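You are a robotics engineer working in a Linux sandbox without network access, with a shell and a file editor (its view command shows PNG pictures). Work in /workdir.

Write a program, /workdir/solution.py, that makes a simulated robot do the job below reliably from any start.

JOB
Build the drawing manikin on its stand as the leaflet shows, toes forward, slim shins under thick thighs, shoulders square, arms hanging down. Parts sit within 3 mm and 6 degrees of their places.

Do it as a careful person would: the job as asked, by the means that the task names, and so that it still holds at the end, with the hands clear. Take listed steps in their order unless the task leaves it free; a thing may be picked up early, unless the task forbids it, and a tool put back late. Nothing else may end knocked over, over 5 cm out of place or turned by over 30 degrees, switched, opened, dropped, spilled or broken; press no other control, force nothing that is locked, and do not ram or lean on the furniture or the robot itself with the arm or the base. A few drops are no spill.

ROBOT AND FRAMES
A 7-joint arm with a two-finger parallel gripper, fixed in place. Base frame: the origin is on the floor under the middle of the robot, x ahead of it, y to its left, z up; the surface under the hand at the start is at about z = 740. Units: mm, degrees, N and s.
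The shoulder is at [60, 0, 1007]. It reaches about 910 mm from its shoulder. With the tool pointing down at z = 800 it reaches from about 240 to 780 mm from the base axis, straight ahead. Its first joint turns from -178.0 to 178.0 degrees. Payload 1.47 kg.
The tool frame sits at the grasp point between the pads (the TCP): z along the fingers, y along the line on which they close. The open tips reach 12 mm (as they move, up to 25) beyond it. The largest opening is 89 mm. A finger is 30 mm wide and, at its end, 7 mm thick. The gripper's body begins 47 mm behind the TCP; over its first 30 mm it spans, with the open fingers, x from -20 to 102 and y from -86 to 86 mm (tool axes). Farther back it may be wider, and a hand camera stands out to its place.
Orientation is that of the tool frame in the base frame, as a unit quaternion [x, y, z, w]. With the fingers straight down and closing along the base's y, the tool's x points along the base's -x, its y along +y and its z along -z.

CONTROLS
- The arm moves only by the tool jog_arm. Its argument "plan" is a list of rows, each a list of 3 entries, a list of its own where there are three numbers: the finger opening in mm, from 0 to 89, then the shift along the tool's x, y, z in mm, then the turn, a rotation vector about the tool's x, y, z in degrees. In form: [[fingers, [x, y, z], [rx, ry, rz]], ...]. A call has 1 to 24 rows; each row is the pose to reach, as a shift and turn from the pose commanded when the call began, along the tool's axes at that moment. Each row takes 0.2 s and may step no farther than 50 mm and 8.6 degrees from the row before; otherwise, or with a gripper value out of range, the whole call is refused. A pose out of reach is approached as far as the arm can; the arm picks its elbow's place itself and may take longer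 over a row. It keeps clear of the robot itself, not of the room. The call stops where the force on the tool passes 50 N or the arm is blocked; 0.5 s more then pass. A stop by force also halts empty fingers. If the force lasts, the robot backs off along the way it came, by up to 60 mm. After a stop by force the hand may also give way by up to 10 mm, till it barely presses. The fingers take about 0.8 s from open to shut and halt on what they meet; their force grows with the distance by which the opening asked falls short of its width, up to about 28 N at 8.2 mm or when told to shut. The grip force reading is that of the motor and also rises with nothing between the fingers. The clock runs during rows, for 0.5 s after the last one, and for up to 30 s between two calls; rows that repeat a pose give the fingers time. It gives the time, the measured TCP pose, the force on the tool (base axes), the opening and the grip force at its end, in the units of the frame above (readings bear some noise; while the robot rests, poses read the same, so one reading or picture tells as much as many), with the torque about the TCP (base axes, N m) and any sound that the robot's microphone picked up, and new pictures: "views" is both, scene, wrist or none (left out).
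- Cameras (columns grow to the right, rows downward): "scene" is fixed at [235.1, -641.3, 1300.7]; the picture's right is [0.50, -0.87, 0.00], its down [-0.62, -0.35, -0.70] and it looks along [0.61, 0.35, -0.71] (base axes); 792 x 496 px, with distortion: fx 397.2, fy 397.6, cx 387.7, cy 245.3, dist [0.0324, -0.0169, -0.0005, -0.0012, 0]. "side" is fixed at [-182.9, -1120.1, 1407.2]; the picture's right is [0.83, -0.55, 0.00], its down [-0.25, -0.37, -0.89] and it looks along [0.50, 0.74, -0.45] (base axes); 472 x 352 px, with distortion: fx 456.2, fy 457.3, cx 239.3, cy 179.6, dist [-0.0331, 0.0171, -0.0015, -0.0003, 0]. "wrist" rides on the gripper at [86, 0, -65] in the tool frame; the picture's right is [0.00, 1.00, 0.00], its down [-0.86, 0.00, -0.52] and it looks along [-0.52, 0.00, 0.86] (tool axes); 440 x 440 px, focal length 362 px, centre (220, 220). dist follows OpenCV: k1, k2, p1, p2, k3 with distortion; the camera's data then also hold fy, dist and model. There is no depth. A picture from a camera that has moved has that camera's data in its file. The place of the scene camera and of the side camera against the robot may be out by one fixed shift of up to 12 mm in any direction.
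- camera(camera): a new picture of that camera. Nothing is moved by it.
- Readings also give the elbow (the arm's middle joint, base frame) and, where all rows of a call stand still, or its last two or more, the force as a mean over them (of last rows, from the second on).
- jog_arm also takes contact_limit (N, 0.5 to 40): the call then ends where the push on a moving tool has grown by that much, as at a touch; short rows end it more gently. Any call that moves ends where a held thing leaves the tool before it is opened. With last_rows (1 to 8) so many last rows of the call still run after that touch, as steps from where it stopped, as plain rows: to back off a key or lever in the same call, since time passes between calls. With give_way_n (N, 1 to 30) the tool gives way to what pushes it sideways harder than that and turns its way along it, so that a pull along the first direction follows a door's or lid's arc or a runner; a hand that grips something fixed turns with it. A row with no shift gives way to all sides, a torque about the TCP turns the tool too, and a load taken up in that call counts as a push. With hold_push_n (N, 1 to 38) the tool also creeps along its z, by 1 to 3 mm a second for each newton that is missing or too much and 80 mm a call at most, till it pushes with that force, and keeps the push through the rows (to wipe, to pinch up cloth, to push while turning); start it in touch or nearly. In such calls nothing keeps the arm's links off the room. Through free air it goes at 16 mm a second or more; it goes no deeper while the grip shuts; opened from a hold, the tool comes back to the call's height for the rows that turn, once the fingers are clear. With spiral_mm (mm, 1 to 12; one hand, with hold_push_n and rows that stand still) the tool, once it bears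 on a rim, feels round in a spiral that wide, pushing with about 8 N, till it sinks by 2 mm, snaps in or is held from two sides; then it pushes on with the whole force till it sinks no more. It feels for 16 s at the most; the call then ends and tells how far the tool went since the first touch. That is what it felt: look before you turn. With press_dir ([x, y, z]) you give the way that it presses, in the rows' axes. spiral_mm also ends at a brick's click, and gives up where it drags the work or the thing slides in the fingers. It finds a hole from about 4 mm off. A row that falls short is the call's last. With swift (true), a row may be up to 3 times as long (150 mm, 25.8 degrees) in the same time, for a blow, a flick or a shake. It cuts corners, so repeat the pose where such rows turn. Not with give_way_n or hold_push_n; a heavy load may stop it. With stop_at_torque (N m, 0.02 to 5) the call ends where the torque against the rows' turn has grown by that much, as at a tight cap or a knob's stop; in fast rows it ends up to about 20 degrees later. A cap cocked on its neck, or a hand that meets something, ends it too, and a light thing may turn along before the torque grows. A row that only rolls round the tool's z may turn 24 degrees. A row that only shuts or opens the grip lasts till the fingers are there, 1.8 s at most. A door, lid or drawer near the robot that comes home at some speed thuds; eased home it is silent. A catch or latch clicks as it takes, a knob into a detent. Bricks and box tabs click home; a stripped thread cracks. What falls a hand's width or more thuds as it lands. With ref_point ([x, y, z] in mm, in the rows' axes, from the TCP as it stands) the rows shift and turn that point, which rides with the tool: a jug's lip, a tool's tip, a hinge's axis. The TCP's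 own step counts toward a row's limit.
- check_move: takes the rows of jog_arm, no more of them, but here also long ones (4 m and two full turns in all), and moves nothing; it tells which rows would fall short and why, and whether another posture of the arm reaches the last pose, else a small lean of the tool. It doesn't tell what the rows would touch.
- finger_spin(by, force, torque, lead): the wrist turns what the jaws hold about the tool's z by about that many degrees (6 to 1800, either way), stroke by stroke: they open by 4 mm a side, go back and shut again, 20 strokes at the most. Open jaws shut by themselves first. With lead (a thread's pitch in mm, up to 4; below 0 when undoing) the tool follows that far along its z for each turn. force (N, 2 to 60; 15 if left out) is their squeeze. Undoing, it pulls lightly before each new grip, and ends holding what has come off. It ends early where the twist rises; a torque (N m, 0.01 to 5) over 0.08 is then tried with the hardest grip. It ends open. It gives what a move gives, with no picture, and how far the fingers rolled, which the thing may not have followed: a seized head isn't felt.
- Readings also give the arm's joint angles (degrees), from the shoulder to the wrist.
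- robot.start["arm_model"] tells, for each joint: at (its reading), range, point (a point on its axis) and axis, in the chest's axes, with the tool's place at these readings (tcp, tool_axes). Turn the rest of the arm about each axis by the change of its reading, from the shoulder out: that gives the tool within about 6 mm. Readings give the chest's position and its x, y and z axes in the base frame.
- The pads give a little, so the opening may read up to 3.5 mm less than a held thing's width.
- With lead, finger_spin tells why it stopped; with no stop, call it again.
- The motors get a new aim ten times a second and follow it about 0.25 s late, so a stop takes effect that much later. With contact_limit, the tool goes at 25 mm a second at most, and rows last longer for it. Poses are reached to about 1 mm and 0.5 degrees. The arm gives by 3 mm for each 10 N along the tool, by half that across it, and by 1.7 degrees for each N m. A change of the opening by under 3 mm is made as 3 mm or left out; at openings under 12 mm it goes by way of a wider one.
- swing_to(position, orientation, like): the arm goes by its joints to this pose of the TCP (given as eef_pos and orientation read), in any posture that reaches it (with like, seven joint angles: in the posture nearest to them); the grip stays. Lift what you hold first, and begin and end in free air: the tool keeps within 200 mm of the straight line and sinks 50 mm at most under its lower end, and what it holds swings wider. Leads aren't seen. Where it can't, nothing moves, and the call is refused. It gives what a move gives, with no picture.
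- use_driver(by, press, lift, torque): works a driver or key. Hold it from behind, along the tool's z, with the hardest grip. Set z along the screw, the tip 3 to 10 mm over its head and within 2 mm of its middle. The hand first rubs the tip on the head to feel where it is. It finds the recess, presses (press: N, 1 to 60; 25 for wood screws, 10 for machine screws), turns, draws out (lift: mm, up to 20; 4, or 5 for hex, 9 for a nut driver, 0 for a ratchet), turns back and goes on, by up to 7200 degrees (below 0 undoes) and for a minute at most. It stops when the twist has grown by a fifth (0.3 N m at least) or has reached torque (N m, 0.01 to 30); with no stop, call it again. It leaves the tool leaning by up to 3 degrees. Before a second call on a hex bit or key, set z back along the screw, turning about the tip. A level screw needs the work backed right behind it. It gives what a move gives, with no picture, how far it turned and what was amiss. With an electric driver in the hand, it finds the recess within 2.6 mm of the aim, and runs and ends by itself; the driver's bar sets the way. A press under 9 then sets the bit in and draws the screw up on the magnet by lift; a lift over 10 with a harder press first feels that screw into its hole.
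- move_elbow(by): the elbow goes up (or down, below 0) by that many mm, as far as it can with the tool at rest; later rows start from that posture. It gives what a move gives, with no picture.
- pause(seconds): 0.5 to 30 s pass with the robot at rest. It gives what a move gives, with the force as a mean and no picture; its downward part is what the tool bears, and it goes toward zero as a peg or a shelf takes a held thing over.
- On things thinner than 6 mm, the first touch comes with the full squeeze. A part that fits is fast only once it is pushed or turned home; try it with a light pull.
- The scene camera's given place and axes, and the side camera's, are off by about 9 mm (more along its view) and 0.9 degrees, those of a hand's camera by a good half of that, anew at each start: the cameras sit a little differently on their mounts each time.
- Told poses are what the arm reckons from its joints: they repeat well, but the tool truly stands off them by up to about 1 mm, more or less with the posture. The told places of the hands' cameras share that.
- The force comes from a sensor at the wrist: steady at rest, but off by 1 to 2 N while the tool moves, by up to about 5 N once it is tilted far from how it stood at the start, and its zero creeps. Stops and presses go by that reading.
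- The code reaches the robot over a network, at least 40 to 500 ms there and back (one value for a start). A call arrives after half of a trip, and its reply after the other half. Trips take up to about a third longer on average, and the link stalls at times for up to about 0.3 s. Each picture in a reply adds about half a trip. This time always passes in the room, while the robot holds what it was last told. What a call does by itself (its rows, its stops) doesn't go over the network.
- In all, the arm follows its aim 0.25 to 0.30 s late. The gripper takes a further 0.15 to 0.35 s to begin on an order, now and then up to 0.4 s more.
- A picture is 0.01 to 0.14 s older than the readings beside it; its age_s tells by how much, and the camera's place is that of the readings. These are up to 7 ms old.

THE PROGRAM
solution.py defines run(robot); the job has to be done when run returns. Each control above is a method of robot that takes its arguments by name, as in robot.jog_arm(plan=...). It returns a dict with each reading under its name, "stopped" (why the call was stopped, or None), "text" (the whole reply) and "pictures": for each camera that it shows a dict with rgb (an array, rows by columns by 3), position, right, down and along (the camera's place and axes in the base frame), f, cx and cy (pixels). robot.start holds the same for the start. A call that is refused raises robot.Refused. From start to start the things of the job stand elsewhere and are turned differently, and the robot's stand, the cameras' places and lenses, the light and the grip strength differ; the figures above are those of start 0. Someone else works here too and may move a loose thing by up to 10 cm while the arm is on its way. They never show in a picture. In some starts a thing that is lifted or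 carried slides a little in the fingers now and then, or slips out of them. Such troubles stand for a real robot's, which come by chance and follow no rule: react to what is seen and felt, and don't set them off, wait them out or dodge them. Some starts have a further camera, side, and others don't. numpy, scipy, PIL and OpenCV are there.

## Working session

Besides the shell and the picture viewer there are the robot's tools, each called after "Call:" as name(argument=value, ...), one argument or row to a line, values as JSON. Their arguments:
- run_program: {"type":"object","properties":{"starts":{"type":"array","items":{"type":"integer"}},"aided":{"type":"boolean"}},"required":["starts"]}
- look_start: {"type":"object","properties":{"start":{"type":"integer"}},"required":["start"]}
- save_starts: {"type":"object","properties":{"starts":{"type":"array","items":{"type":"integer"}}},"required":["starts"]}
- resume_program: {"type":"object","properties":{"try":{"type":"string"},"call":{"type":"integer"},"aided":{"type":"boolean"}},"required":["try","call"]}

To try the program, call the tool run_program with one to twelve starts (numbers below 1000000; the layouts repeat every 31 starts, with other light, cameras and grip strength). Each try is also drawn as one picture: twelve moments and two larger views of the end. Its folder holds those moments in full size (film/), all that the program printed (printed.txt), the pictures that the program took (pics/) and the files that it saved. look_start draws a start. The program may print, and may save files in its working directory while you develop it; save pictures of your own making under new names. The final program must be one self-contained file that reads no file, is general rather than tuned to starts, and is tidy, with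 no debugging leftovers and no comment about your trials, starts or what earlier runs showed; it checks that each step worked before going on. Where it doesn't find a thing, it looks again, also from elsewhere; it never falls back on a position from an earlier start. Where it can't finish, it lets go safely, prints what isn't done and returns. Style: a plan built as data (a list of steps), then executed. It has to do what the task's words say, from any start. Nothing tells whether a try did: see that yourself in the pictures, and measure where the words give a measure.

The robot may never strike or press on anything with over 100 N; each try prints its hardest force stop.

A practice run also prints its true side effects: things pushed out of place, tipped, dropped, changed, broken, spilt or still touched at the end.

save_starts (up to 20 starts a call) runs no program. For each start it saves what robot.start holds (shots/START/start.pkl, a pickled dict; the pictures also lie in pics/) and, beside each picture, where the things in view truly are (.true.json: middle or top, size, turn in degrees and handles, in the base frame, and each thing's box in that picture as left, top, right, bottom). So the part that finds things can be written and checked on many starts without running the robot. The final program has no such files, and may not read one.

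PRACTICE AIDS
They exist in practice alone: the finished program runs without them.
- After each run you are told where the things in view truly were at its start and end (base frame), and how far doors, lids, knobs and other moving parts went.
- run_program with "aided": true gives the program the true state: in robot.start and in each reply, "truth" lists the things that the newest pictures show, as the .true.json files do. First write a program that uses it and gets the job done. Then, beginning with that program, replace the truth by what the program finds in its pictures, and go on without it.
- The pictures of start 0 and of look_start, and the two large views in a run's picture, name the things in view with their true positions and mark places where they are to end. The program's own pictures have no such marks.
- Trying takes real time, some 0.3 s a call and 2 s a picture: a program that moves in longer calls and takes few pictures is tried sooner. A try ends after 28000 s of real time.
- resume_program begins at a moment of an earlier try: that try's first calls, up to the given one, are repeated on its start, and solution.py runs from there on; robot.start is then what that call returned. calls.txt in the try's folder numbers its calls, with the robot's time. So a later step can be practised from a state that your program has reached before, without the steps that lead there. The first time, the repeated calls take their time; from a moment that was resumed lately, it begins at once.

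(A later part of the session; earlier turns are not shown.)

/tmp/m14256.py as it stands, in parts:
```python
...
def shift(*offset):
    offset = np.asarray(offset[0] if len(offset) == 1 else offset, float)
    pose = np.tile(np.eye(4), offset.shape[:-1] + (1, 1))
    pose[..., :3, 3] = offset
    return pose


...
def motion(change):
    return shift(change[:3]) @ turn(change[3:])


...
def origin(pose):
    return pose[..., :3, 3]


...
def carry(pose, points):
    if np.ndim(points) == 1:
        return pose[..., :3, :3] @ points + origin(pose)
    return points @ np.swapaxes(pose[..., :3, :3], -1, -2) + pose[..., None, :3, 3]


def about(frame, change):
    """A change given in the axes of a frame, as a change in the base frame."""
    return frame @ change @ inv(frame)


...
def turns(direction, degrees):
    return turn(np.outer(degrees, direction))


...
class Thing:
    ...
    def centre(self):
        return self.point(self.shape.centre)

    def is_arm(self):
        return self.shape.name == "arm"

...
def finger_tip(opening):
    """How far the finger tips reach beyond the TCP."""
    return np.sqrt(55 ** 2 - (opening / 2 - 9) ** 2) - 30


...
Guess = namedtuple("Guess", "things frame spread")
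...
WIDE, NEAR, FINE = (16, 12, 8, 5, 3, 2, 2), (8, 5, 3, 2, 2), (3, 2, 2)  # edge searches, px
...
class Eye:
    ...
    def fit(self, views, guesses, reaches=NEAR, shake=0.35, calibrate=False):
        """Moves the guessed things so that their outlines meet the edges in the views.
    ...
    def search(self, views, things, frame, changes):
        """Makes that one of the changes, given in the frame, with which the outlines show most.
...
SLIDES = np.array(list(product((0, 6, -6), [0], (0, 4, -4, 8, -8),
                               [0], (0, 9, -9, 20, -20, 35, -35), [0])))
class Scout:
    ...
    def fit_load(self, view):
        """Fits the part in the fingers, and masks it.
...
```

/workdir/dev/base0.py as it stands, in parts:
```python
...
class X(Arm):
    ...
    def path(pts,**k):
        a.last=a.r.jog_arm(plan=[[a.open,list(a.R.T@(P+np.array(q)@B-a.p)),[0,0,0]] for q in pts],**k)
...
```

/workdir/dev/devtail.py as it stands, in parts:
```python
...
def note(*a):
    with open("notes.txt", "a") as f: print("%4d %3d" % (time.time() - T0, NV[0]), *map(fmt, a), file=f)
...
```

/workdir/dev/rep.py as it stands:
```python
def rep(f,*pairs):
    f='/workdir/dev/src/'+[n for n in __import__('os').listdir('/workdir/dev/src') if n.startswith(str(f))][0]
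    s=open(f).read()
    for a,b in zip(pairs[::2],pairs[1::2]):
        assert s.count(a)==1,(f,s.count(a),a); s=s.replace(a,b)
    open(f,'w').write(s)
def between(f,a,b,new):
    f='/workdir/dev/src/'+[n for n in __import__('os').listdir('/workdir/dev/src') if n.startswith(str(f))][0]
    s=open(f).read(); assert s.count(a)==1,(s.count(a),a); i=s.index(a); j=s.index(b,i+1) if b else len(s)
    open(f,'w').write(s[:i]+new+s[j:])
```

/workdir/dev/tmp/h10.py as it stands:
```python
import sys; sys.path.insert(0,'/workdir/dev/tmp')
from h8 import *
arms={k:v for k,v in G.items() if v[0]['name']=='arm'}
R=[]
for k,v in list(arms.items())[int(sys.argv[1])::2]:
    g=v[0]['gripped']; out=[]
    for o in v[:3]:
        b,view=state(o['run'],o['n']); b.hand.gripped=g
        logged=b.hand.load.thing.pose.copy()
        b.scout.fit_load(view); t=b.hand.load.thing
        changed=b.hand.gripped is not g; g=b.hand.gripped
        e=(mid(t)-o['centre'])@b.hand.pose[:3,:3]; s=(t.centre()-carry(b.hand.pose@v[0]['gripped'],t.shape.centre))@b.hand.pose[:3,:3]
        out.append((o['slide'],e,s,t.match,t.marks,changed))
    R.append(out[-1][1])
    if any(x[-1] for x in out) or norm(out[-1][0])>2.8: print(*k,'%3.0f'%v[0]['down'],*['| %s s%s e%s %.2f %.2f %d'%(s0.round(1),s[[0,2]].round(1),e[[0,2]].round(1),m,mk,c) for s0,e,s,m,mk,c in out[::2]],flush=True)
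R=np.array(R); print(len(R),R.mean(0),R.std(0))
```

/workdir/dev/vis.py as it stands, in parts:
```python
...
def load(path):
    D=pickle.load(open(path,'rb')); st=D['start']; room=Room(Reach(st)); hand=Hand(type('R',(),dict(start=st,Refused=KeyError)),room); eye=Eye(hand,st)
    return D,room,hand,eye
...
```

View /tmp/a.png

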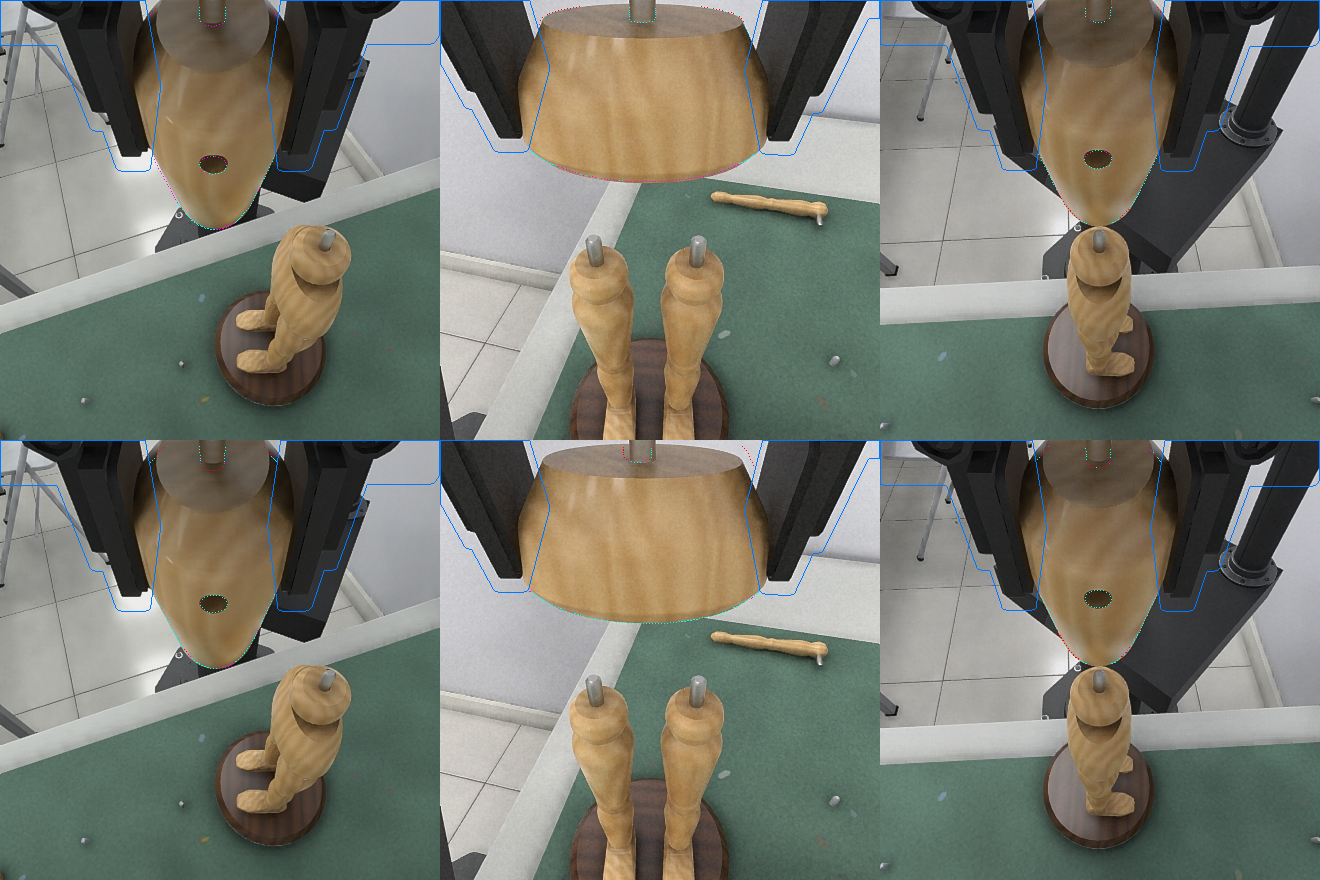

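```bash
cd /workdir/dev; cat > tmp/e1.py <<'EOF'
import sys; sys.path.insert(0,'/workdir/dev')
from rep import *
between(5,'    def fit_load(self, view):','        if thing.is_arm():\n            eye.search([view], [thing], thing.pose, turns(Z, np.arange(-45','''    def fit_load(self, view):
        """Fits the part in the fingers, and masks it.

        If it is not where it was gripped, it is taken to have slid along its length, unless
        another slide fits much better. One view hardly tells how far off the part is, so a
        slide along the camera's slant is not believed readily.
        """
        hand, eye, thing = self.hand, self.eye, self.hand.load.thing
        frame = hand.pose @ shift(0, 0, finger_tip(hand.width) - 8)
        length = np.eye(6)[1 if thing.shape.name == "foot" else 2]

        def support_from(slide, pivot=4, play=5):
            gripped = hand.pose @ hand.gripped
            thing.pose = about(frame, motion(slide)) @ gripped
            eye.fit([view], [Guess([thing], frame, (0.8 if play else 2, 0.5, 0.4, 1, pivot, 2)),
                             Guess([thing], thing.pose, play * length + 0.01)], WIDE, shake=0.01)
            moved = np.abs(origin(about(inv(frame), thing.pose @ inv(gripped))))
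            return thing.support - 25 * moved[::2].min() - 0.5 * norm(slide)

        support_from(np.zeros(6), 0.6, 0)
        if norm(thing.centre() - carry(hand.pose @ hand.gripped, thing.shape.centre)) > 1.2:
            support_from(np.zeros(6), 0.6)
            hand.gripped = inv(hand.pose) @ thing.pose
        if thing.match < 0.8 or thing.marks < -0.1:
            unmoved = thing.support
            if support_from(max(SLIDES, key=support_from)) < unmoved + 10:
                support_from(np.zeros(6), 0.6, 0)
            else:
                hand.gripped = inv(hand.pose) @ thing.pose
                note("slid")  #D
''')
between(5,'SLIDES = np.array','\n\nclass Scout','''SLIDES = np.array([(x, 0, z, 0, pivot, 0) for pivot in (0, 9, -9, 20, -20, 35, -35)
                   for x, z in ((0, 0), (6, 0), (-6, 0), (0, 4), (0, -4), (0, 8), (0, -8))])
''')
EOF
python tmp/e1.py; export OMP_NUM_THREADS=1; (timeout 570 python tmp/h8.py s > tmp/r0.txt; timeout 300 python tmp/h10.py 0 > tmp/r2.txt;  timeout 300 python tmp/h10.py 1 > tmp/r3.txt) & (timeout 1500 python tmp/h8.py r 0 1 > tmp/r1.txt) & sleep 420; awk -F'|' '{print $1 "|" $NF}' tmp/r0.txt; cat tmp/r1.txt; cut -c1-200 tmp/r2.txt tmp/r3.txt
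```

```text
036_55 26 shin         0 | [-0.   0.1] e[ 0.4 -0. ] 0.70 0.67 2s
036_59 37 shin         0 | [-0.5 -2.7] e[ 0.2 -0.4] 1.00 0.40 0s
036_59 72 head         0 | [-0.  -1.4] e[-0.5  0.9] 0.79 0.00 7s
036_60 87 chest        0 | [0.4 4. ] e[-0.2 -0.2] 0.62 0.79 8s
036_62 21 foot         0 | [3.4 0.2] e[ 0.6 -0.3] 0.90 0.66 0s
036_62 90 foot         0 | [ 2.4 -0.3] e[ 0.7 -0.4] 0.84 0.66 1s
036_62 119 hips         0 | [-0.5  3.7] e[ 0.5 -0.2] 0.97 0.49 0s
037_1 49 thigh        0 | [-0.3 -4.8] e[0.1 0.4] 0.66 0.68 5s
037_1 55 hips        15 | [-0.6  4.5] e[-0.8  0.4] 0.98 0.45 0s
037_10 24 foot         0 | [-2.7  0.2] e[-0.3  0.3] 0.97 0.63 0s
037_10 69 chest        0 | [0.5 4.8] e[-0.1 -0.2] 0.75 0.69 7s
037_101 21 foot         0 | [3.1 0.1] e[-0.2 -0.6] 0.79 0.67 1s
037_101 56 shin         0 | [-0.5 -2.6] e[0.8 0.3] 0.88 0.77 0s
037_101 85 chest        0 | [0.3 5.3] e[-0.1 -0.6] 0.75 0.78 3s
037_18 21 foot         0 | [-3.3 -0. ] e[-0.1  0.5] 0.91 0.62 0s
037_18 44 shin         0 | [-0.2 -2.8] e[0.1 0.3] 0.95 0.62 0s
037_18 92 waist ball   0 | [-0.8  3.6] e[0.2 0.1] 0.76 0.63 4s
037_2 36 foot         0 | [4.8 0.1] e[ 0.9 -0.6] 0.88 0.67 0s
037_21 67 shin        45 | [ 4.  -2.9] e[ 0.6 -0.7] 0.94 0.69 0s
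037_21 78 thigh        0 | [-0.2 -4.3] e[-0.1  0.7] 0.71 0.56 2s
039_1 46 thigh        0 | [-1.1 -2.4] e[0.7 0.2] 0.73 0.55 6s
039_1 52 thigh        0 | [ 0.2 -3.6] e[-0.6  0.3] 0.70 0.70 6s
039_1 84 chest       75 | [-6.3  1.5] e[ 0. -0.] 0.89 0.71 4s
039_107 37 shin         0 | [-0.8 -7.2] e[ 1.1 -0.4] 1.00 0.00 0s
039_107 55 hips         0 | [0.1 6.3] e[-0.2 -0.3] 0.84 0.80 0s
039_108 61 waist ball   0 | [0.2 3.9] e[-1.3  1.3] 0.98 0.63 0s
039_115 21 foot         0 | [-2.5  0.5] e[ 0.3 -0.1] 0.88 0.62 0s
039_115 58 thigh        0 | [-1.1 -2.8] e[0.6 0.1] 0.86 0.54 4s
039_115 81 chest        0 | [-0.2  3.4] e[ 0.7 -0.5] 0.61 0.38 5s
044_105 29 foot         0 | [-4.3  0.4] e[-0.8  0.7] 0.97 0.64 0s
044_105 74 thigh        0 | [ 2.  -6.4] e[-1.6  2.4] 1.00 0.00 0s
044_105 101 hips         0 | [0.  5.2] e[-0.1  0.1] 0.76 0.79 2s
044_117 61 chest        0 | [0.1 3.7] e[0.4 0. ] 0.77 0.83 4s
044_119 49 thigh        0 | [-0.8 -4.8] e[0.6 0.1] 1.00 0.00 0s
044_119 81 chest        0 | [-0.4  4.8] e[ 0.9 -0.1] 0.82 0.57 0s
044_121 67 shin         0 | [ 0.3 -4. ] e[-0.3 -0.1] 0.79 0.65 2s
044_123 58 thigh        0 | [ 0.6 -3.5] e[-0.2 -0.1] 1.00 0.50 0s
044_123 104 waist ball   0 | [-1.   3.4] e[0.1 0.4] 1.00 0.66 0s
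044_127 26 foot         0 | [-2.5 -0.1] e[-0.1  0.4] 0.97 0.63 0s
044_5048 143 chest        0 | [-4.7  3.5] e[ 0.4 -0.1] 0.84 0.66 0s
40 rms [0.6  0.57 0.57] n>2 1 n>3 0|40 rms [0.6  0.57 0.57] n>2 1 n>3 0
036_55 16 foot         0 | [-0.1  0.1] e[-2.2  0.2] 0.95 0.64 | [-1.2 -0. ] e[-1.4  0.7] 1.00 0.64 | [-0.4 -0.1] e[-2.2  0.7] 0.95 0.64 0s
039_109 66 chest        0 | [-0.8  0.3] e[ 0.6 -0. ] 0.74 0.67 | [-0.6  0.2] e[0.3 0.2] 0.82 0.65 | [-0.5  0.1] e[0.2 0.2] 0.68 0.67 4s
039_109 72 head         0 | [-0.1  0.6] e[-0.4 -0.2] 0.87 0.00 | [-0.4  0.2] e[0.1 0.1] 0.91 0.00 | [-0.1  0.5] e[-0.3 -0.1] 0.85 0.00 0s
036_54 96  90 | [-0.4  0.  -1. ] s[-0.   0.2] e[0.4 0.4] 1.00 0.02 0 | [-0.6 -0.6 -0.7] s[ 0.1 -0.1] e[0.6 0. ] 0.96 0.07 1
037_1 83   9 | [ 0.5 -0.5  2.8] s[0.5 0.3] e[-0.1 -2.8] 0.99 0.00 0
037_1 110   2 | [ 4.8 -0.2  2.2] s[5.1 1. ] e[ 0.2 -1.1] 0.98 0.61 1
037_1 168   2 | [0.6 0.1 1.6] s[1.5 0.7] e[ 0.9 -1. ] 1.00 0.52 1
037_21 110  90 | [-0.1 -0.1  2.3] s[-0.1  1.1] e[-0.1 -0.3] 0.99 0.73 0 | [-0.3  0.2  1.8] s[-0.5  2. ] e[-0.3  1.2] 1.00 0.82 0
039_109 84  18 | [ 1.7 -0.5  3.3] s[0.6 0.2] e[-2.4  2. ] 1.00 0.40 0
044_5048 155  90 | [-0.   0.1  2. ] s[-0.4  0.9] e[-0.4  0.4] 1.00 0.80 0 | [-0.1 -0.8  2.8] s[-0.5  1. ] e[-0.5 -0.2] 0.88 0.49 0
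62 [ 0.12 -0.1  -0.16] [0.71 0.55 0.74]
036_55 80  90 | [-0.8  0.1  3. ] s[-0.8  1.4] e[ 0.1 -2. ] 0.97 0.48 1 | [-1.3  0.   3. ] s[-1.3  2.4] e[ 0.1 -1. ] 1.00 0.84 0
036_59 88  90 | [0.7 0.1 4.4] s[-0.   2.4] e[-0.7 -1.2] 0.98 0.74 1 | [-0.4  0.2  4.5] s[-0.1  2.8] e[ 0.3 -0.9] 0.98 0.56 0
036_62 149  90 | [-1.4 -0.4  1.6] s[-0.7  1.2] e[0.8 0. ] 0.98 0.77 1 | [-1.6  0.1  1.4] s[-0.9  1.5] e[0.7 0.5] 1.00 0.57 0
036_71 90  90 | [-0.1 -0.5  1.7] s[-0.4  0.7] e[-0.3 -0.4] 0.93 0.67 0 | [-0.8 -0.5  1.4] s[-0.5  1.2] e[0.2 0.5] 0.97 0.59 0
037_1 93   2 | [10.5 -0.1  4.5] s[11.8  2.1] e[ 0.9 -1.5] 1.00 0.69 1
037_1 113   2 | [ 2.8 -0.1  1.4] s[3.  0.8] e[ 0.1 -0.5] 0.97 0.67 1
037_1 139   1 | [2.5 0.1 1.4] s[2.1 0.8] e[-0.5 -0.2] 0.96 0.78 1
037_1 151   2 | [-0.9  1.3  2. ] s[0.4 1. ] e[ 0.9 -0.6] 1.00 0.58 1
037_102 88  90 | [-0.5 -0.4  1.7] s[-0.   0.7] e[ 0.5 -0.3] 0.94 0.70 0 | [0.1 0.4 1.1] s[-0.1  0.7] e[-0.2  0.3] 0.99 0.08 0
037_103 100  90 | [-0.4 -0.6  0.5] s[-1.3  0.3] e[-0.9 -0.2] 0.97 0.73 1 | [-0.2  0.3  0.3] s[-1.2  0.3] e[-1.1 -0.1] 0.99 0.52 0
039_114 97  90 | [-0.6 -0.3  1.2] s[-0.7  1. ] e[-0.1 -0.8] 0.98 0.81 1 | [-1.   0.3  1.3] s[-0.8  1.5] e[ 0.2 -0.7] 0.99 0.86 0
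044_119 100  90 | [-0.   0.3  3. ] s[0.3 0.4] e[0.2 0.4] 1.00 0.05 0 | [-0.8  0.8  2.8] s[0.2 0.4] e[0.9 0.7] 1.00 0.04 0
62 [ 0.11 -0.15 -0.06] [0.63 0.56 0.65]
```

```bash
cd /workdir/dev; cat tmp/r1.txt | cut -c1-200; pgrep -af h8.py; cat src/2_motion.py
```

```text
036_55 16 foot         0 | [-0.1  0.1] e[-2.2  0.2] 0.95 0.64 | [-1.2 -0. ] e[-1.4  0.7] 1.00 0.64 | [-0.4 -0.1] e[-2.2  0.7] 0.95 0.64 0s
039_109 66 chest        0 | [-0.8  0.3] e[ 0.6 -0. ] 0.74 0.67 | [-0.6  0.2] e[0.3 0.2] 0.82 0.65 | [-0.5  0.1] e[0.2 0.2] 0.68 0.67 4s
039_109 72 head         0 | [-0.1  0.6] e[-0.4 -0.2] 0.87 0.00 | [-0.4  0.2] e[0.1 0.1] 0.91 0.00 | [-0.1  0.5] e[-0.3 -0.1] 0.85 0.00 0s
044_118 61 hips        15 | [-0.1  0.1] e[ 3.6 -0.7] 0.86 0.21 | [-0.   0.3] e[ 3.5 -0.9] 0.84 0.00 | [-0.2  0.1] e[ 3.7 -0.7] 0.82 0.11 2s
430 rms [0.63 0.53 0.46] n>2 4 n>3 1


# ----------------------------------------------------------------------------- motion

DOWN = turn(180 * Y)    # the fingers straight down
OPEN = 88.0

# The part in the fingers, with its pose in the tool's frame.
Load = namedtuple("Load", "thing pose")


def finger_tip(opening):
    """How far the finger tips reach beyond the TCP."""
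    return np.sqrt(55 ** 2 - (opening / 2 - 9) ** 2) - 30


def gripper_boxes(opening):
    """Low and high corners of the gripper's parts on the tool's +y side, fingers first."""
    half, tip = opening / 2, finger_tip(opening)
    return np.array([
        [(-15, half, tip - 42), (15, half + 7, tip)],
        [(-9, half + 7, tip - 45), (9, half + 13, tip - 9)],
        [(-10, half + 2, tip - 60), (10, half + 27, tip - 35)],
        [(-12, half / 2 + 8, -95), (12, 54 + 0.77 * half, tip - 49)],
        [(-22, 0, -75), (22, 47, -45)],
        [(-58, 0, -128), (-30, 25, -72)],
        [(35, 0, -133), (93, 11, -72)],
        [(65, 0, -98), (107, 19, -49)],
        [(-42, 0, -160), (42, 56, -72)]])


def corners(boxes):
    return np.vstack([list(product(*box.T)) for box in boxes])


def folded(points):
    """Points in the tool's frame, mirrored to its +y side."""
    return np.where([0, 1, 0], np.abs(points), points)


def box_distance(points, boxes):
    """The least distance between any of the points and any of the boxes."""
    points, (low, high) = points.T.copy()[:, None], boxes.transpose(1, 2, 0)[..., None]
    beyond = np.maximum(low - points, points - high)
    return (norm(np.maximum(beyond, 0), axis=0) + np.minimum(beyond.max(0), 0)).min(initial=99)


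class Reach:
    """The arm's kinematics. Its postures keep the elbow upright, the third joint at 0."""

    FREE = [0, 1, 3, 4, 5]
    WRISTS = [(0, 70), (80, 80), (-80, 80), (0, -50)]

    def __init__(self, start):
        model = start["arm_model"]
        chest, tool = shift(start["chest position"]), shift(model["tcp"])
        chest[:3, :3] = np.transpose(start["chest axes"])
        tool[:3, :3] = Rotation.from_matrix(np.transpose(model["tool_axes"])).as_matrix()
        self.at, self.limits = np.array(model["at"]), np.array(model["range"]) + (7, -7)
        self.points = carry(chest, np.array(model["point"]))
        self.axes = unit(np.array(model["axis"])) @ chest[:3, :3].T
        self.tool, self.shoulder = chest @ tool, self.points[0]

    def forward(self, joints):
        """The tool's poses, and the joints' points and axes, for rows of joint angles."""
        link, points, axes = np.eye(4), [], []
        for point, direction, change in zip(self.points, self.axes, (joints - self.at).T):
            link = link @ shift(point) @ turns(direction, change) @ shift(-point)
            points.append(carry(link, point))
            axes.append(link[:, :3, :3] @ direction)
        return link @ self.tool, np.stack(points, 1), np.stack(axes, 1)

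    def near(self, poses, seeds):
        """The joint angles for the poses nearest to the seeds; NaN where there are none."""
        joints = np.nan_to_num(np.broadcast_to(seeds, (len(poses), 7)), nan=30.0)
        for _ in range(25):
            tool, points, axes = self.forward(joints)
            tcp, along = origin(tool), axis(tool, 2)
            miss = np.hstack([(origin(poses) - tcp) / 300, axis(poses, 2) - along])
            if np.abs(miss).max(initial=0) < 1e-4:
                break
            rates = np.concatenate([np.cross(axes, tcp[:, None] - points) / 300,
                                    np.cross(axes, along[:, None])], 2)[:, self.FREE]
            square = rates @ rates.transpose(0, 2, 1) + 1e-4 * np.eye(5)
            step = np.linalg.solve(square, rates @ miss[..., None])[..., 0]
            step /= np.maximum(1, np.abs(step).max(1, keepdims=True) / 0.4)
            joints[:, self.FREE] += np.degrees(step)
            joints = np.clip(joints, *self.limits.T)
        joints[:, 6] = wrap(joints[:, 6] + turn_vector(inv(tool) @ poses)[:, 2])
        good = ((np.abs(miss).max(1) < 1e-3) & (np.abs(joints[:, 6]) < self.limits[6, 1])
                & (norm(points[:, 5] - self.shoulder, axis=1) < 635))
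        return np.where(good[:, None] & np.isfinite(seeds), joints, np.nan)

    def solve(self, poses):
        joints = np.full((len(poses), 7), np.nan)
        wrists = origin(poses) - 200 * axis(poses, 2) - self.shoulder
        for roll, pitch in self.WRISTS:
            left = np.isnan(joints[:, 0]) & (norm(wrists, axis=1) < 750)
            if left.any():
                seeds = np.tile([0.0, 0, 0, 120, roll, pitch, 0], (left.sum(), 1))
                seeds[:, 0] = heading(wrists[left])
                joints[left] = self.near(poses[left], seeds)
        return joints

    def follow(self, poses, joints):
        """Like near, for a short straight move: no joint may have to jump."""
        result = self.near(poses, joints)
        return np.where((np.abs(result - joints).max(1) < 45)[:, None], result, np.nan)

    def strain(self, joints):
        """A cost for a joint near its limit, a straight elbow, a straight or flipped wrist."""
        margins = np.hstack([joints - self.limits[:, 0], self.limits[:, 1] - joints,
                             np.abs(joints[:, 3:4]) - 25, np.abs(joints[:, 5:6]) - 5])
        return np.maximum(15 - margins, 0).sum(1) + 20 * (joints[:, 5] < 0)


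class Room:
    """What is known of the surroundings, and how much space a pose leaves."""

    def __init__(self, reach):
        self.reach, self.things, self.studs = reach, [], np.empty((0, 3))
        self.board = self.leaflet = self.fixed = self.stand = None
        self.robot = np.vstack([CIRCLE * 75 + reach.shoulder + z * Z for z in range(-270, 80, 20)]
                               + [CIRCLE[::2] * 35 + MAST + z * Z for z in range(0, 800, 25)])

    def set_board(self, board):
        """The board's y points away from the robot; the leaflet leans behind it."""
        along, up = np.mgrid[-270:271:15, 0:271:15].reshape(2, -1)
        behind = np.maximum(208 - 0.17 * np.abs(along), 180) + 0.36 * up
        self.leaflet = carry(board, np.column_stack([along, behind, up - BOARD_THICKNESS]))
        wall = plane(board @ shift(-WALL, -100, 350) @ turn(90 * Y), (350, 450), 25).reshape(-1, 3)
        self.board, self.fixed = board, np.vstack([self.leaflet, wall, self.robot])

    def beyond_board(self, points):
        return (np.abs(carry(inv(self.board), points)[..., :2]) - BOARD_SIZE / 2).max(-1)

    def floor(self, points):
        """The height of the table, the board or the stand under the points."""
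        height = origin(self.board)[2] - BOARD_THICKNESS * (self.beyond_board(points) > 2)
        if self.stand is None:
            return height
        on_stand = norm((points - origin(self.stand.pose))[..., :2], axis=-1) < 53
        return height + STAND_TOP * on_stand

    def settle(self, thing):
        """Gives a part that was let go the pose in which it comes to rest."""
        lowest = min(carry(thing.pose, thing.shape.points), key=lambda point: point[2])
        righting = turn_between(axis(thing.pose, 2), Z) if thing.up()[2] > 0.5 else np.eye(4)
        landing = shift(*lowest[:2], self.floor(thing.centre()))
        thing.pose = landing @ righting @ shift(-lowest) @ thing.pose

    def loose(self):
        return [thing for thing in self.things if thing.home is None]

    def obstacles(self, but=()):
        clouds = [carry(thing.pose, thing.shape.cloud) for thing in self.things if thing not in but]
        return np.vstack([self.fixed, self.studs] + clouds)

    def gripper_space(self, poses, opening, obstacles, load=None):
        """The gap between the obstacles and the gripper with its load."""
        boxes, space = gripper_boxes(opening), np.empty(len(poses))
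        for i, distances in enumerate(cdist(carry(poses, -60 * Z), obstacles)):
            local = carry(inv(poses[i]), obstacles[distances < (210 if load else 160)])
            space[i] = box_distance(folded(local), boxes)
            if load:
                local = carry(inv(load.pose), local)
                space[i] = min(space[i], box_distance(local, load.thing.shape.box))
        return space

    def floor_space(self, poses, opening, load=None):
        points = corners(gripper_boxes(opening))
        points = [points, points * (1, -1, 1)]
        if load:
            points.append(carry(load.pose, load.thing.shape.cloud[::4]))
        points = carry(poses, np.vstack(points))
        return (points[..., 2] - self.floor(points)).min(1)

    def arm_space(self, joints, obstacles):
        """The gap around the wrist and the forearm, taken as a chain of balls.

        The upper arm and the elbow's bulge come near nothing but the mast.
        """
        tool, points, axes = self.reach.forward(joints)
        elbow, wrist, flange = points[:, 3], points[:, 5], origin(tool) - 175 * axis(tool, 2)
        hub = flange - 75 * axis(tool, 2)
        balls = [(flange, 48), ((flange + hub) / 2, 52), (hub, 58), (wrist, 65)]
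        balls += [(wrist + (elbow - wrist) * t, 65) for t in (0.2, 0.4, 0.6, 0.8, 1)]
        centres, radii = np.stack([c for c, _ in balls], 1), np.array([r for _, r in balls])
        gaps = KDTree(obstacles).query(centres)[0]
        gaps = (np.minimum(gaps, centres[..., 2] - origin(self.board)[2]) - radii).min(1)
        upper = [*np.linspace(points[:, 1], elbow, 7), elbow - 40 * axes[:, 3]]
        return np.minimum(gaps, norm((upper - MAST)[..., :2], axis=2).min(0) - 100)

    def space(self, joints, opening, obstacles, load=None):
        """The least gap in each posture; far below zero where there is no posture."""
        space, known = np.full(len(joints), -99.0), np.isfinite(joints[:, 0])
        if known.any():
            poses = self.reach.forward(joints[known])[0]
            space[known] = np.min([self.gripper_space(poses, opening, obstacles, load),
                                   self.floor_space(poses, opening, load),
                                   self.arm_space(joints[known], obstacles)], axis=0)
        return space

    def route(self, start, goal, opening, load=None):
        """Postures from start to goal that free straight moves of the joints connect."""
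        obstacles = thinned(self.obstacles(but=[load.thing] if load else ()), 8)
        ends = np.array([start, goal])
        end_poses = self.reach.forward(ends)[0]
        end_space = self.space(ends, opening, obstacles, load)
        lowest = min(CLEAR, *self.floor_space(end_poses, opening, load)) - 15

        def free(joints):
            poses = self.reach.forward(joints)[0]
            away = norm(origin(poses)[:, None] - origin(end_poses), axis=2)
            needed = np.minimum(25, (end_space - 2 + 0.15 * away).min(1))
            return ((self.space(joints, opening, obstacles, load) > needed)
                    & (self.floor_space(poses, opening, load) > lowest))

        def clear(a, b):
            return free(np.linspace(a, b, 3 + int(np.abs(b - a) @ (.7, .7, .5, .6, .3, .4, .15))))

        if clear(start, goal).all():
            return [start, goal]
        nodes = [self.reach.near(shift(lift * Z - back * axis(end_poses, 2)) @ end_poses, ends)
                 for lift in (0, 60, 140, 240) for back in (0, 60, 140) if lift or back]
        nodes.append(start + (goal - start) * RANDOM.uniform(0, 1, (160, 1))
                     + RANDOM.normal((0, -15, 0, 0, 0, 0, 0), (20, 20, 0, 25, 10, 25, 0), (160, 7)))
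        nodes = np.clip(np.vstack(nodes), *self.reach.limits.T)
        nodes = nodes[np.isfinite(nodes[:, 0])]
        nodes = np.vstack([ends, nodes[free(nodes)]])
        lengths = 15 + norm((nodes[:, None] - nodes) * (1, 1, 1, 1, .5, .7, .2), axis=2)
        lengths[0, 1], checked = np.inf, set()
        for _ in range(400):
            before, path = dijkstra(lengths, indices=0, return_predecessors=True)[1], [1]
            if before[1] < 0:
                break
            while path[0]:
                path.insert(0, before[path[0]])
            for a, b in zip(path, path[1:]):
                if (a, b) not in checked and not clear(nodes[a], nodes[b]).all():
                    lengths[a, b] = np.inf
                    lengths[[a, b]] += 8
                    break
                checked.add((a, b))
            else:
                return list(nodes[path])
        raise Trouble("there is no free way for the arm")


class Hand:
    """The robot's moves. aim is the pose last commanded, pose the one measured.

    gripped is the load's pose as it was when the fingers closed, or when the part was
    last seen to have slid.
    """

    def __init__(self, robot, room):
        self.robot, self.room, self.load, self.gripped = robot, room, None, None
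        self.aim = self.pose = self.joints = self.width = None
        self._read(robot.start)
        self.opening = min(self.width, OPEN)

    def _read(self, reply):
        """Takes in the readings; tells whether the move fell short of the aim."""
        before, self.width = self.width, reply["gripper_width"]
        self.joints, self.pose = np.array(reply["joint angles"]), shift(reply["eef_pos"])
        self.pose[:3, :3] = Rotation.from_quat(reply["orientation"]).as_matrix()
        if self.aim is None or reply["stopped"]:
            self.aim = self.pose
        if self.load:
            self.load.thing.pose = self.pose @ self.load.pose
            if self.width < before - 5:
                raise Trouble(f"the {self.load.thing.shape.name} slipped in the fingers")
        return bool(reply.get("stopped") or norm(origin(self.aim - self.pose)) > 4)

    def glide(self, goal, step=30.0, touch=None):
        """Moves straight to the goal; tells whether a touch or a stop ended the move."""
        options = {"contact_limit": touch} if touch else {}
        while True:
            change = inv(self.aim) @ goal
            change = np.concatenate([origin(change), turn_vector(change)])
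            count = int(max(norm(change[:3]) / step, norm(change[3:]) / 6)) + 1
            rows = np.outer(np.arange(1, min(count, 24) + 1) / count, change)
            plan = [[float(self.opening), row[:3].tolist(), row[3:].tolist()] for row in rows]
            reply = self.robot.jog_arm(plan=plan, **options)
            self.aim = self.aim @ motion(rows[-1])
            short = self._read(reply)
            if short or count <= 24:
                return short

    def move(self, goal, step=30.0, touch=None):
        if self.glide(goal, step, touch):
            raise Trouble("the hand was stopped on its way")

    def grip(self, opening):
        self.opening = opening
        self.glide(self.aim)

    def rest(self):
        self._read(self.robot.pause(seconds=0.5))

    def travel(self, joints):
        """Goes through free air to a posture."""
        route = self.room.route(self.joints, joints, self.width, self.load)
        for a, b in zip(route, route[1:]):
            count = int(np.max(np.abs(b - a) / (55, 35, 35, 35, 55, 45, 170))) + 1
            for posture in np.linspace(a, b, count + 1)[1:]:
                self.swing(posture)

    def swing(self, joints, splits=2):
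        """Goes straight to a posture; in halves, or at last by rows, if the robot refuses."""
        goal = self.room.reach.forward(joints[None])[0][0]
        orientation = Rotation.from_matrix(goal[:3, :3]).as_quat()
        try:
            reply = self.robot.swing_to(position=origin(goal).tolist(),
                                        orientation=orientation.tolist(), like=joints.tolist())
        except self.robot.Refused:
            note("refused", self.joints, joints)  #D
            if not splits:
                return self.move(goal)
            self.swing((self.joints + joints) / 2, splits - 1)
            return self.swing(joints, splits - 1)
        self.aim = goal
        if self._read(reply):
            raise Trouble("the arm was stopped on its way")
```

```bash
cd /workdir/dev; cat src/4_grasps.py
```

```text
# ----------------------------------------------------------------------------- grasps

# A way to hold a shape: the tool's poses in the part's frame, one for each closing direction.
# The open tool stands askew by roll; the part rights itself as the fingers close.
Way = namedtuple("Way", "cost grip opening holds roll")
# Where the tool takes or leaves a part: its pose there, and the postures from which it
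# gets there along a straight line, empty and laden.
Station = namedtuple("Station", "cost pose empty laden")
Grasp = namedtuple("Grasp", "cost thing way hold pick place goal")
NO_GRASP = Grasp(np.inf, *[None] * 6)

STAND_OFF = 42.0        # how far from its pin or hole a part is held for aiming


def costs_of(stations):
    return np.array([station.cost for station in stations])


def cheapest(grasps):
    return min(grasps, key=lambda grasp: grasp.cost, default=NO_GRASP)


def awkwardness(points):
    """A cost for places that are near the robot or far from it."""
    return np.abs(norm(points[..., :2], axis=-1) - 520) / 10


def room_to_leave(shape):
    return 4.5 if shape.name == "arm" else 8.0


def holds_of(grip, pitch, aside=0, bite=1):
    frames = shift(grip.point) @ turns(Z, np.subtract(grip.directions, 90)) @ DOWN
    return frames @ turn(Y * pitch) @ shift(aside, 0, bite * grip.bite - finger_tip(grip.width))


@cache
def ways_to_hold(shape):
    ways = []
    for grip in shape.grips:
        for pitch, aside, bite in product(grip.pitches, grip.asides, (1, 0.7, 0.35)):
            holds, opening = holds_of(grip, pitch, aside, bite), grip.width + 10
            if box_distance(folded(carry(inv(holds[0]), shape.cloud)), gripper_boxes(opening)) > 2:
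                cost = grip.cost + abs(aside) + 25 * (1 - bite) + 6 * (pitch < 0)
                pivot = shift(carry(inv(holds[0]), np.array(grip.point)))
                rolls = [0] if shape.round or abs(pitch) > 30 else [0, 9, -9, 18, -18]
                for roll in rolls:
                    askew = about(pivot, turn(X * roll))
                    ways.append(Way(cost + 6 * abs(roll), grip, opening, holds, askew))
                ways.append(Way(cost + 45, grip, grip.width + 4.5, holds, np.eye(4)))
    return ways


class Planner:
    """Chooses how to hold a part so that the arm can both take it and bring it to its goal."""

    def __init__(self, room):
        self.room, self.reach = room, room.reach

    def hover(self, poses, opening):
        """Where the empty hand stands before it goes straight to the poses."""
        back = poses @ shift(-55 * Z)
        up = Z - axis(poses, 1) * axis(poses, 1)[:, 2:]
        lift = np.maximum(CLEAR - self.room.floor_space(back, opening), 15)
        return shift(up * lift[:, None]) @ back

    def stations(self, poses, width, opening, obstacles, line):
        """The stations at the poses, which the laden hand leaves or enters along line.

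        Coming from the side, the inner finger may just brush the waist.
        """
        room, reach, line = self.room, self.reach, np.broadcast_to(line, (len(poses), 3))
        brush = 3 if norm(line[0, :2]) > 20 else 0
        stations = [Station(np.inf, pose, None, None) for pose in poses]
        gaps = np.minimum(room.gripper_space(poses, opening, obstacles) + brush,
                          5 * room.floor_space(poses, width) - 8)
        numbers = np.flatnonzero(gaps > 1)
        joints = reach.solve(poses[numbers])
        numbers, joints = (rows[np.isfinite(joints[:, 0])] for rows in (numbers, joints))
        if not len(numbers):
            return stations
        gaps = np.minimum(gaps[numbers], room.arm_space(joints, obstacles) - 5)
        poses, costs, ends = poses[numbers], reach.strain(joints), []
        to_hover = origin(self.hover(poses, opening) - poses)
        for way_out, fingers in ((to_hover, opening), (line[numbers], width)):
            posture = joints
            for share in (0.25, 0.55, 1):
                posture = reach.follow(shift(share * way_out) @ poses, posture)
                gaps = np.minimum(gaps, room.space(posture, fingers, obstacles) + brush)
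            ends.append(posture)
        for number, cost, gap, empty, laden in zip(numbers, costs, gaps, *ends):
            if gap > 1:
                stations[number] = Station(cost + 90 / gap, stations[number].pose, empty, laden)
        return stations

    def best(self, thing, goals, line, costs=0):
        """The cheapest grasp that brings the thing along line to one of the goals.

        The fingers had best point down; where the line is level, they must end up level.
        """
        shape, obstacles, options = thing.shape, self.room.obstacles(but=[thing]), []
        for way in ways_to_hold(shape):
            poses = thing.pose @ way.holds @ way.roll
            picks = way.cost + angle(axis(poses, 2), -Z) ** 2 / 100
            picks[self.room.floor_space(poses, way.grip.width) < 1.8] = np.inf
            slants = angle(axis(goals @ way.holds[:, None], 2), -Z)
            places = costs + (slants ** 2 / 100 if line[2] > 20
                              else np.where(np.abs(slants - 90) < 7, 0, np.inf))
            options.append(((picks + places.min(1)).min(), way, poses, picks, places))
        best = NO_GRASP
        for least, way, poses, pick_costs, place_costs in sorted(options, key=lambda o: o[0]):
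            if least + 12 >= best.cost:
                break
            width = way.grip.width
            picks = self.stations(poses, width, way.opening, obstacles, CLEAR * Z)
            pick_costs = pick_costs + costs_of(picks)
            for i in np.argsort(pick_costs)[:1 if shape.round else None]:
                totals = pick_costs[i] + place_costs[i]
                if totals.min() >= best.cost:
                    continue
                totals[self.room.floor_space(goals @ way.holds[i], width) < 1.8] = np.inf
                worth = np.flatnonzero(totals < min(best.cost, totals.min() + 80))
                if len(worth):
                    places = self.stations(goals[worth] @ way.holds[i], width,
                                           width + room_to_leave(shape), obstacles, line)
                    cost, j, place = min(zip(totals[worth] + costs_of(places), worth, places))
                    if cost < best.cost:
                        best = Grasp(cost, thing, way, way.holds[i], picks[i], place, goals[j])
        return best

    def arm_costs(self, figures, step):
        """The costs of bringing an arm to the figures, held from its back or from its front."""
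        grips = SHAPES["arm"].grips[:2]
        spine = carry(figures[0], np.outer(range(0, 360, 10), Z))
        obstacles, goals = np.vstack([self.room.fixed, spine]), figures @ placed(step)
        line, width = axis(goals, 0) * (step.depth + STAND_OFF), grips[0].width
        costs = [[costs_of(self.stations(goals @ hold, width, width, obstacles, line))
                  for hold in holds_of(grip, 90)] for grip in grips]
        return np.minimum(costs, 100).mean(0)

    def stand_turn(self, stand):
        """By how much to turn the stand so that the hand can bring both arms from the side."""
        degrees = np.arange(-100, 101, 5)
        figures = stand.pose @ turns(Z, degrees)
        left, right = (self.arm_costs(figures, step) for step in PLAN if step.action == "hang")
        costs = gaussian_filter1d(left + right[::-1], 1.2)
        costs = costs.min(0) + 0.1 * costs.max(0) + np.abs(degrees) / 10 + 5 * (degrees != 0)
        return degrees[2:-2][costs[2:-2].argmin()]

    def twist(self, stand, degrees):
        """A grasp of the stand's pins with which the wrist can turn it that far."""
        obstacles = self.room.obstacles(but=[stand])
        poses = stand.pose @ turns(Z, np.linspace(0, degrees, 6))
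        ways = sorted(ways_to_hold(stand.shape), key=lambda way: way.cost + 99 * way.holds[0, 2, 2])
        for way in ways:
            for hold in way.holds:
                stops = self.stations(poses @ hold, way.grip.width, way.opening, obstacles, 30 * Z)
                if (costs_of(stops).max() < np.inf
                        and np.abs(np.diff([stop.laden for stop in stops], axis=0)).max() < 45):
                    return Grasp(0, stand, way, hold, stops[0], stops[-1], poses[-1])
        raise Trouble("the stand can't be turned")

    def mounted_grasp(self, thing):
        """The cheapest grasp of a mounted part, to set it right.

        An arm is best taken between its front and its back: that brings it plumb for sure.
        """
        obstacles, goal = self.room.obstacles(but=[thing]), self.room.stand.pose @ thing.home
        line, best = axis(goal, 0) * 30 if thing.is_arm() else Z, NO_GRASP
        for way in sorted(ways_to_hold(thing.shape), key=lambda way: way.cost):
            if way.cost < best.cost:
                poses = thing.pose @ way.holds
                picks = self.stations(poses, way.grip.width, way.opening, obstacles, line)
                for hold, pick in zip(way.holds, picks):
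                    cost = way.cost + pick.cost + angle(axis(pick.pose, 2), -Z) / 3
                    cost += 150 * thing.is_arm() * abs(axis(hold, 1) @ X)
                    if cost < best.cost:
                        best = Grasp(cost, thing, way, hold, pick, pick, goal)
        if best is NO_GRASP:
            raise Trouble(f"the {thing.shape.name} is out of the hand's reach")
        return best

    def parking(self, thing, up, flip=False):
        """Poses on free spots of the board for a part that lay with up on top, and their costs.

        The part had best stand; an arm had best lie with its pin down, on the same side or,
        to flip, on the other. Chance decides between equals, so that a part laid down twice
        does not lie the same.
        """
        room, shape = self.room, thing.shape
        wanted = (-Y if flip == (up[1] > 0) else Y) if thing.is_arm() else Z
        radius = norm(shape.points - shape.centre, axis=1).max()
        spots = plane(room.board, BOARD_SIZE / 2 - radius - 10, 25).reshape(-1, 3)
        gaps = KDTree(room.obstacles()[:, :2]).query(spots[:, :2])[0]
        gaps = np.minimum(gaps, norm(spots - origin(room.stand.pose), axis=1) - 110)
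        spot_costs = 2 * np.maximum(radius + 50 - gaps, 0) + awkwardness(spots)
        rests, goals, costs = [up, *shape.rests, *shape.tipped], [], []
        for _ in range(2):
            spot = spots[spot_costs.argmin()]
            for rest, yaw, drop in product(rests, range(0, 360, 45), (0, 9, 18)):
                goals.append(shape.resting(rest, yaw, *spot[:2], spot[2] + drop))
                costs.append(spot_costs.min() + 3 * drop + 300 * (1 - wanted @ rest) ** 2
                             + 150 * thing.is_arm() * max(-rest[0], 0))
            spot_costs[norm(spots - spot, axis=1) < 120] = np.inf
        return np.array(goals), costs + RANDOM.uniform(0, 15, len(costs))

    def park(self, thing, flip=False):
        goals, costs = self.parking(thing, thing.up(), flip)
        return self.best(thing, goals, CLEAR * Z, costs)

    def nudge(self, thing):
        """Two stations between which the shut fingers push a part to where it has more room."""
        room, centre, cloud = self.room, thing.centre(), carry(thing.pose, thing.shape.cloud)
        others, options = room.obstacles(but=[thing]), []
        tools = turns(Z, range(0, 360, 30))[:, None] @ DOWN @ turns(Y, (0, 20, -20, 45, -45))
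        tools = tools.reshape(-1, 4, 4) @ shift(-finger_tip(0) * Z)
        for way in carry(turns(Z, range(0, 360, 30)), X):
            gaps = KDTree(others).query(cloud + np.multiply.outer((0, 12, 25, 45), [way]))[0].min(1)
            end = centre + 45 * way
            if gaps.min() < min(gaps[0], 6) - 2 or room.floor(end) > room.floor(centre):
                continue
            in_line = cloud[np.abs((cloud - centre) @ np.cross(way, Z)) < 15]
            poses = shift(centre + way * (((in_line - centre) @ way).min() - 18)) @ tools
            poses = shifts(Z, 3.5 - room.floor_space(poses, 0)) @ poses
            too_high = carry(poses, corners(gripper_boxes(0)[:1]))[..., 2].min(1) > centre[2] + 2
            starts = self.stations(poses, 0, 0, np.vstack([others, cloud]), 30 * Z)
            stops = self.stations(shift(55 * way) @ poses, 0, 0, others, 30 * Z)
            costs = (costs_of(starts) + costs_of(stops) + angle(axis(poses, 2), -Z) ** 2 / 100
                     + 2 * awkwardness(end) - min(gaps[-1], 40) + RANDOM.uniform(0, 15))
            costs[too_high] = np.inf
            options += [(cost, start, stop) for cost, start, stop in zip(costs, starts, stops)
                        if cost < np.inf and np.abs(start.laden - stop.laden).max() < 45]
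        if not options:
            raise Trouble(f"the {thing.shape.name} is out of the hand's reach")
        return min(options, key=lambda option: option[0])[1:]

    def next_grasp(self, figure, step, later, patience):
        """The grasp that mounts the step's part or, failing that, one that makes it easier.

        later lists the steps that are still to come; patience is the highest cost of a
        grasp that is taken without more ado. Also tells which of the two it is. Where there
        is neither, the grasp names the part but has no way to hold it.
        """
        loose = self.room.loose()
        things = [thing for thing in loose if thing.shape.name == step.part]
        if not things:
            raise Trouble(f"no {step.part} is to be seen")
        fallen = [thing for thing in loose if norm((thing.centre() - origin(figure))[:2]) < 60]
        if fallen and fallen[0] not in things:
            parked = self.park(fallen[0])
            if parked is not NO_GRASP:
                return parked, False
        things = [thing for thing in things if thing in fallen] or things
        goals = figure @ placed(step) @ turns(Z, SHAPES[step.part].symmetry)
        line, flip = Z * max(step.depth + STAND_OFF, CLEAR - step.place[2]), False
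        if step.action == "hang":
            line = axis(goals[0], 0) * (step.depth + STAND_OFF)
            sides = [step] + [other for other in later if other.action == "hang"]
            costs = [self.arm_costs(figure[None], side)[:, 0] for side in sides]
            things = min(permutations(things), key=lambda arms: sum(
                cost[int(arm.up()[1] > 0)] for cost, arm in zip(costs, arms)))[:1]
            flip = costs[0][int(things[0].up()[1] > 0)] > min(99, costs[0].min() + 30)
        direct = cheapest(self.best(thing, goals, line) for thing in things)
        if direct.cost < patience:
            return direct, True
        parked = cheapest(self.park(thing, flip) for thing in things)
        if direct.cost < parked.cost + 60:
            return direct, True
        if parked is NO_GRASP:
            parked = cheapest(self.park(neighbour) for neighbour in loose
                              if 0 < norm(neighbour.centre() - things[0].centre()) < 130)
        return parked._replace(thing=parked.thing or things[0]), False
```

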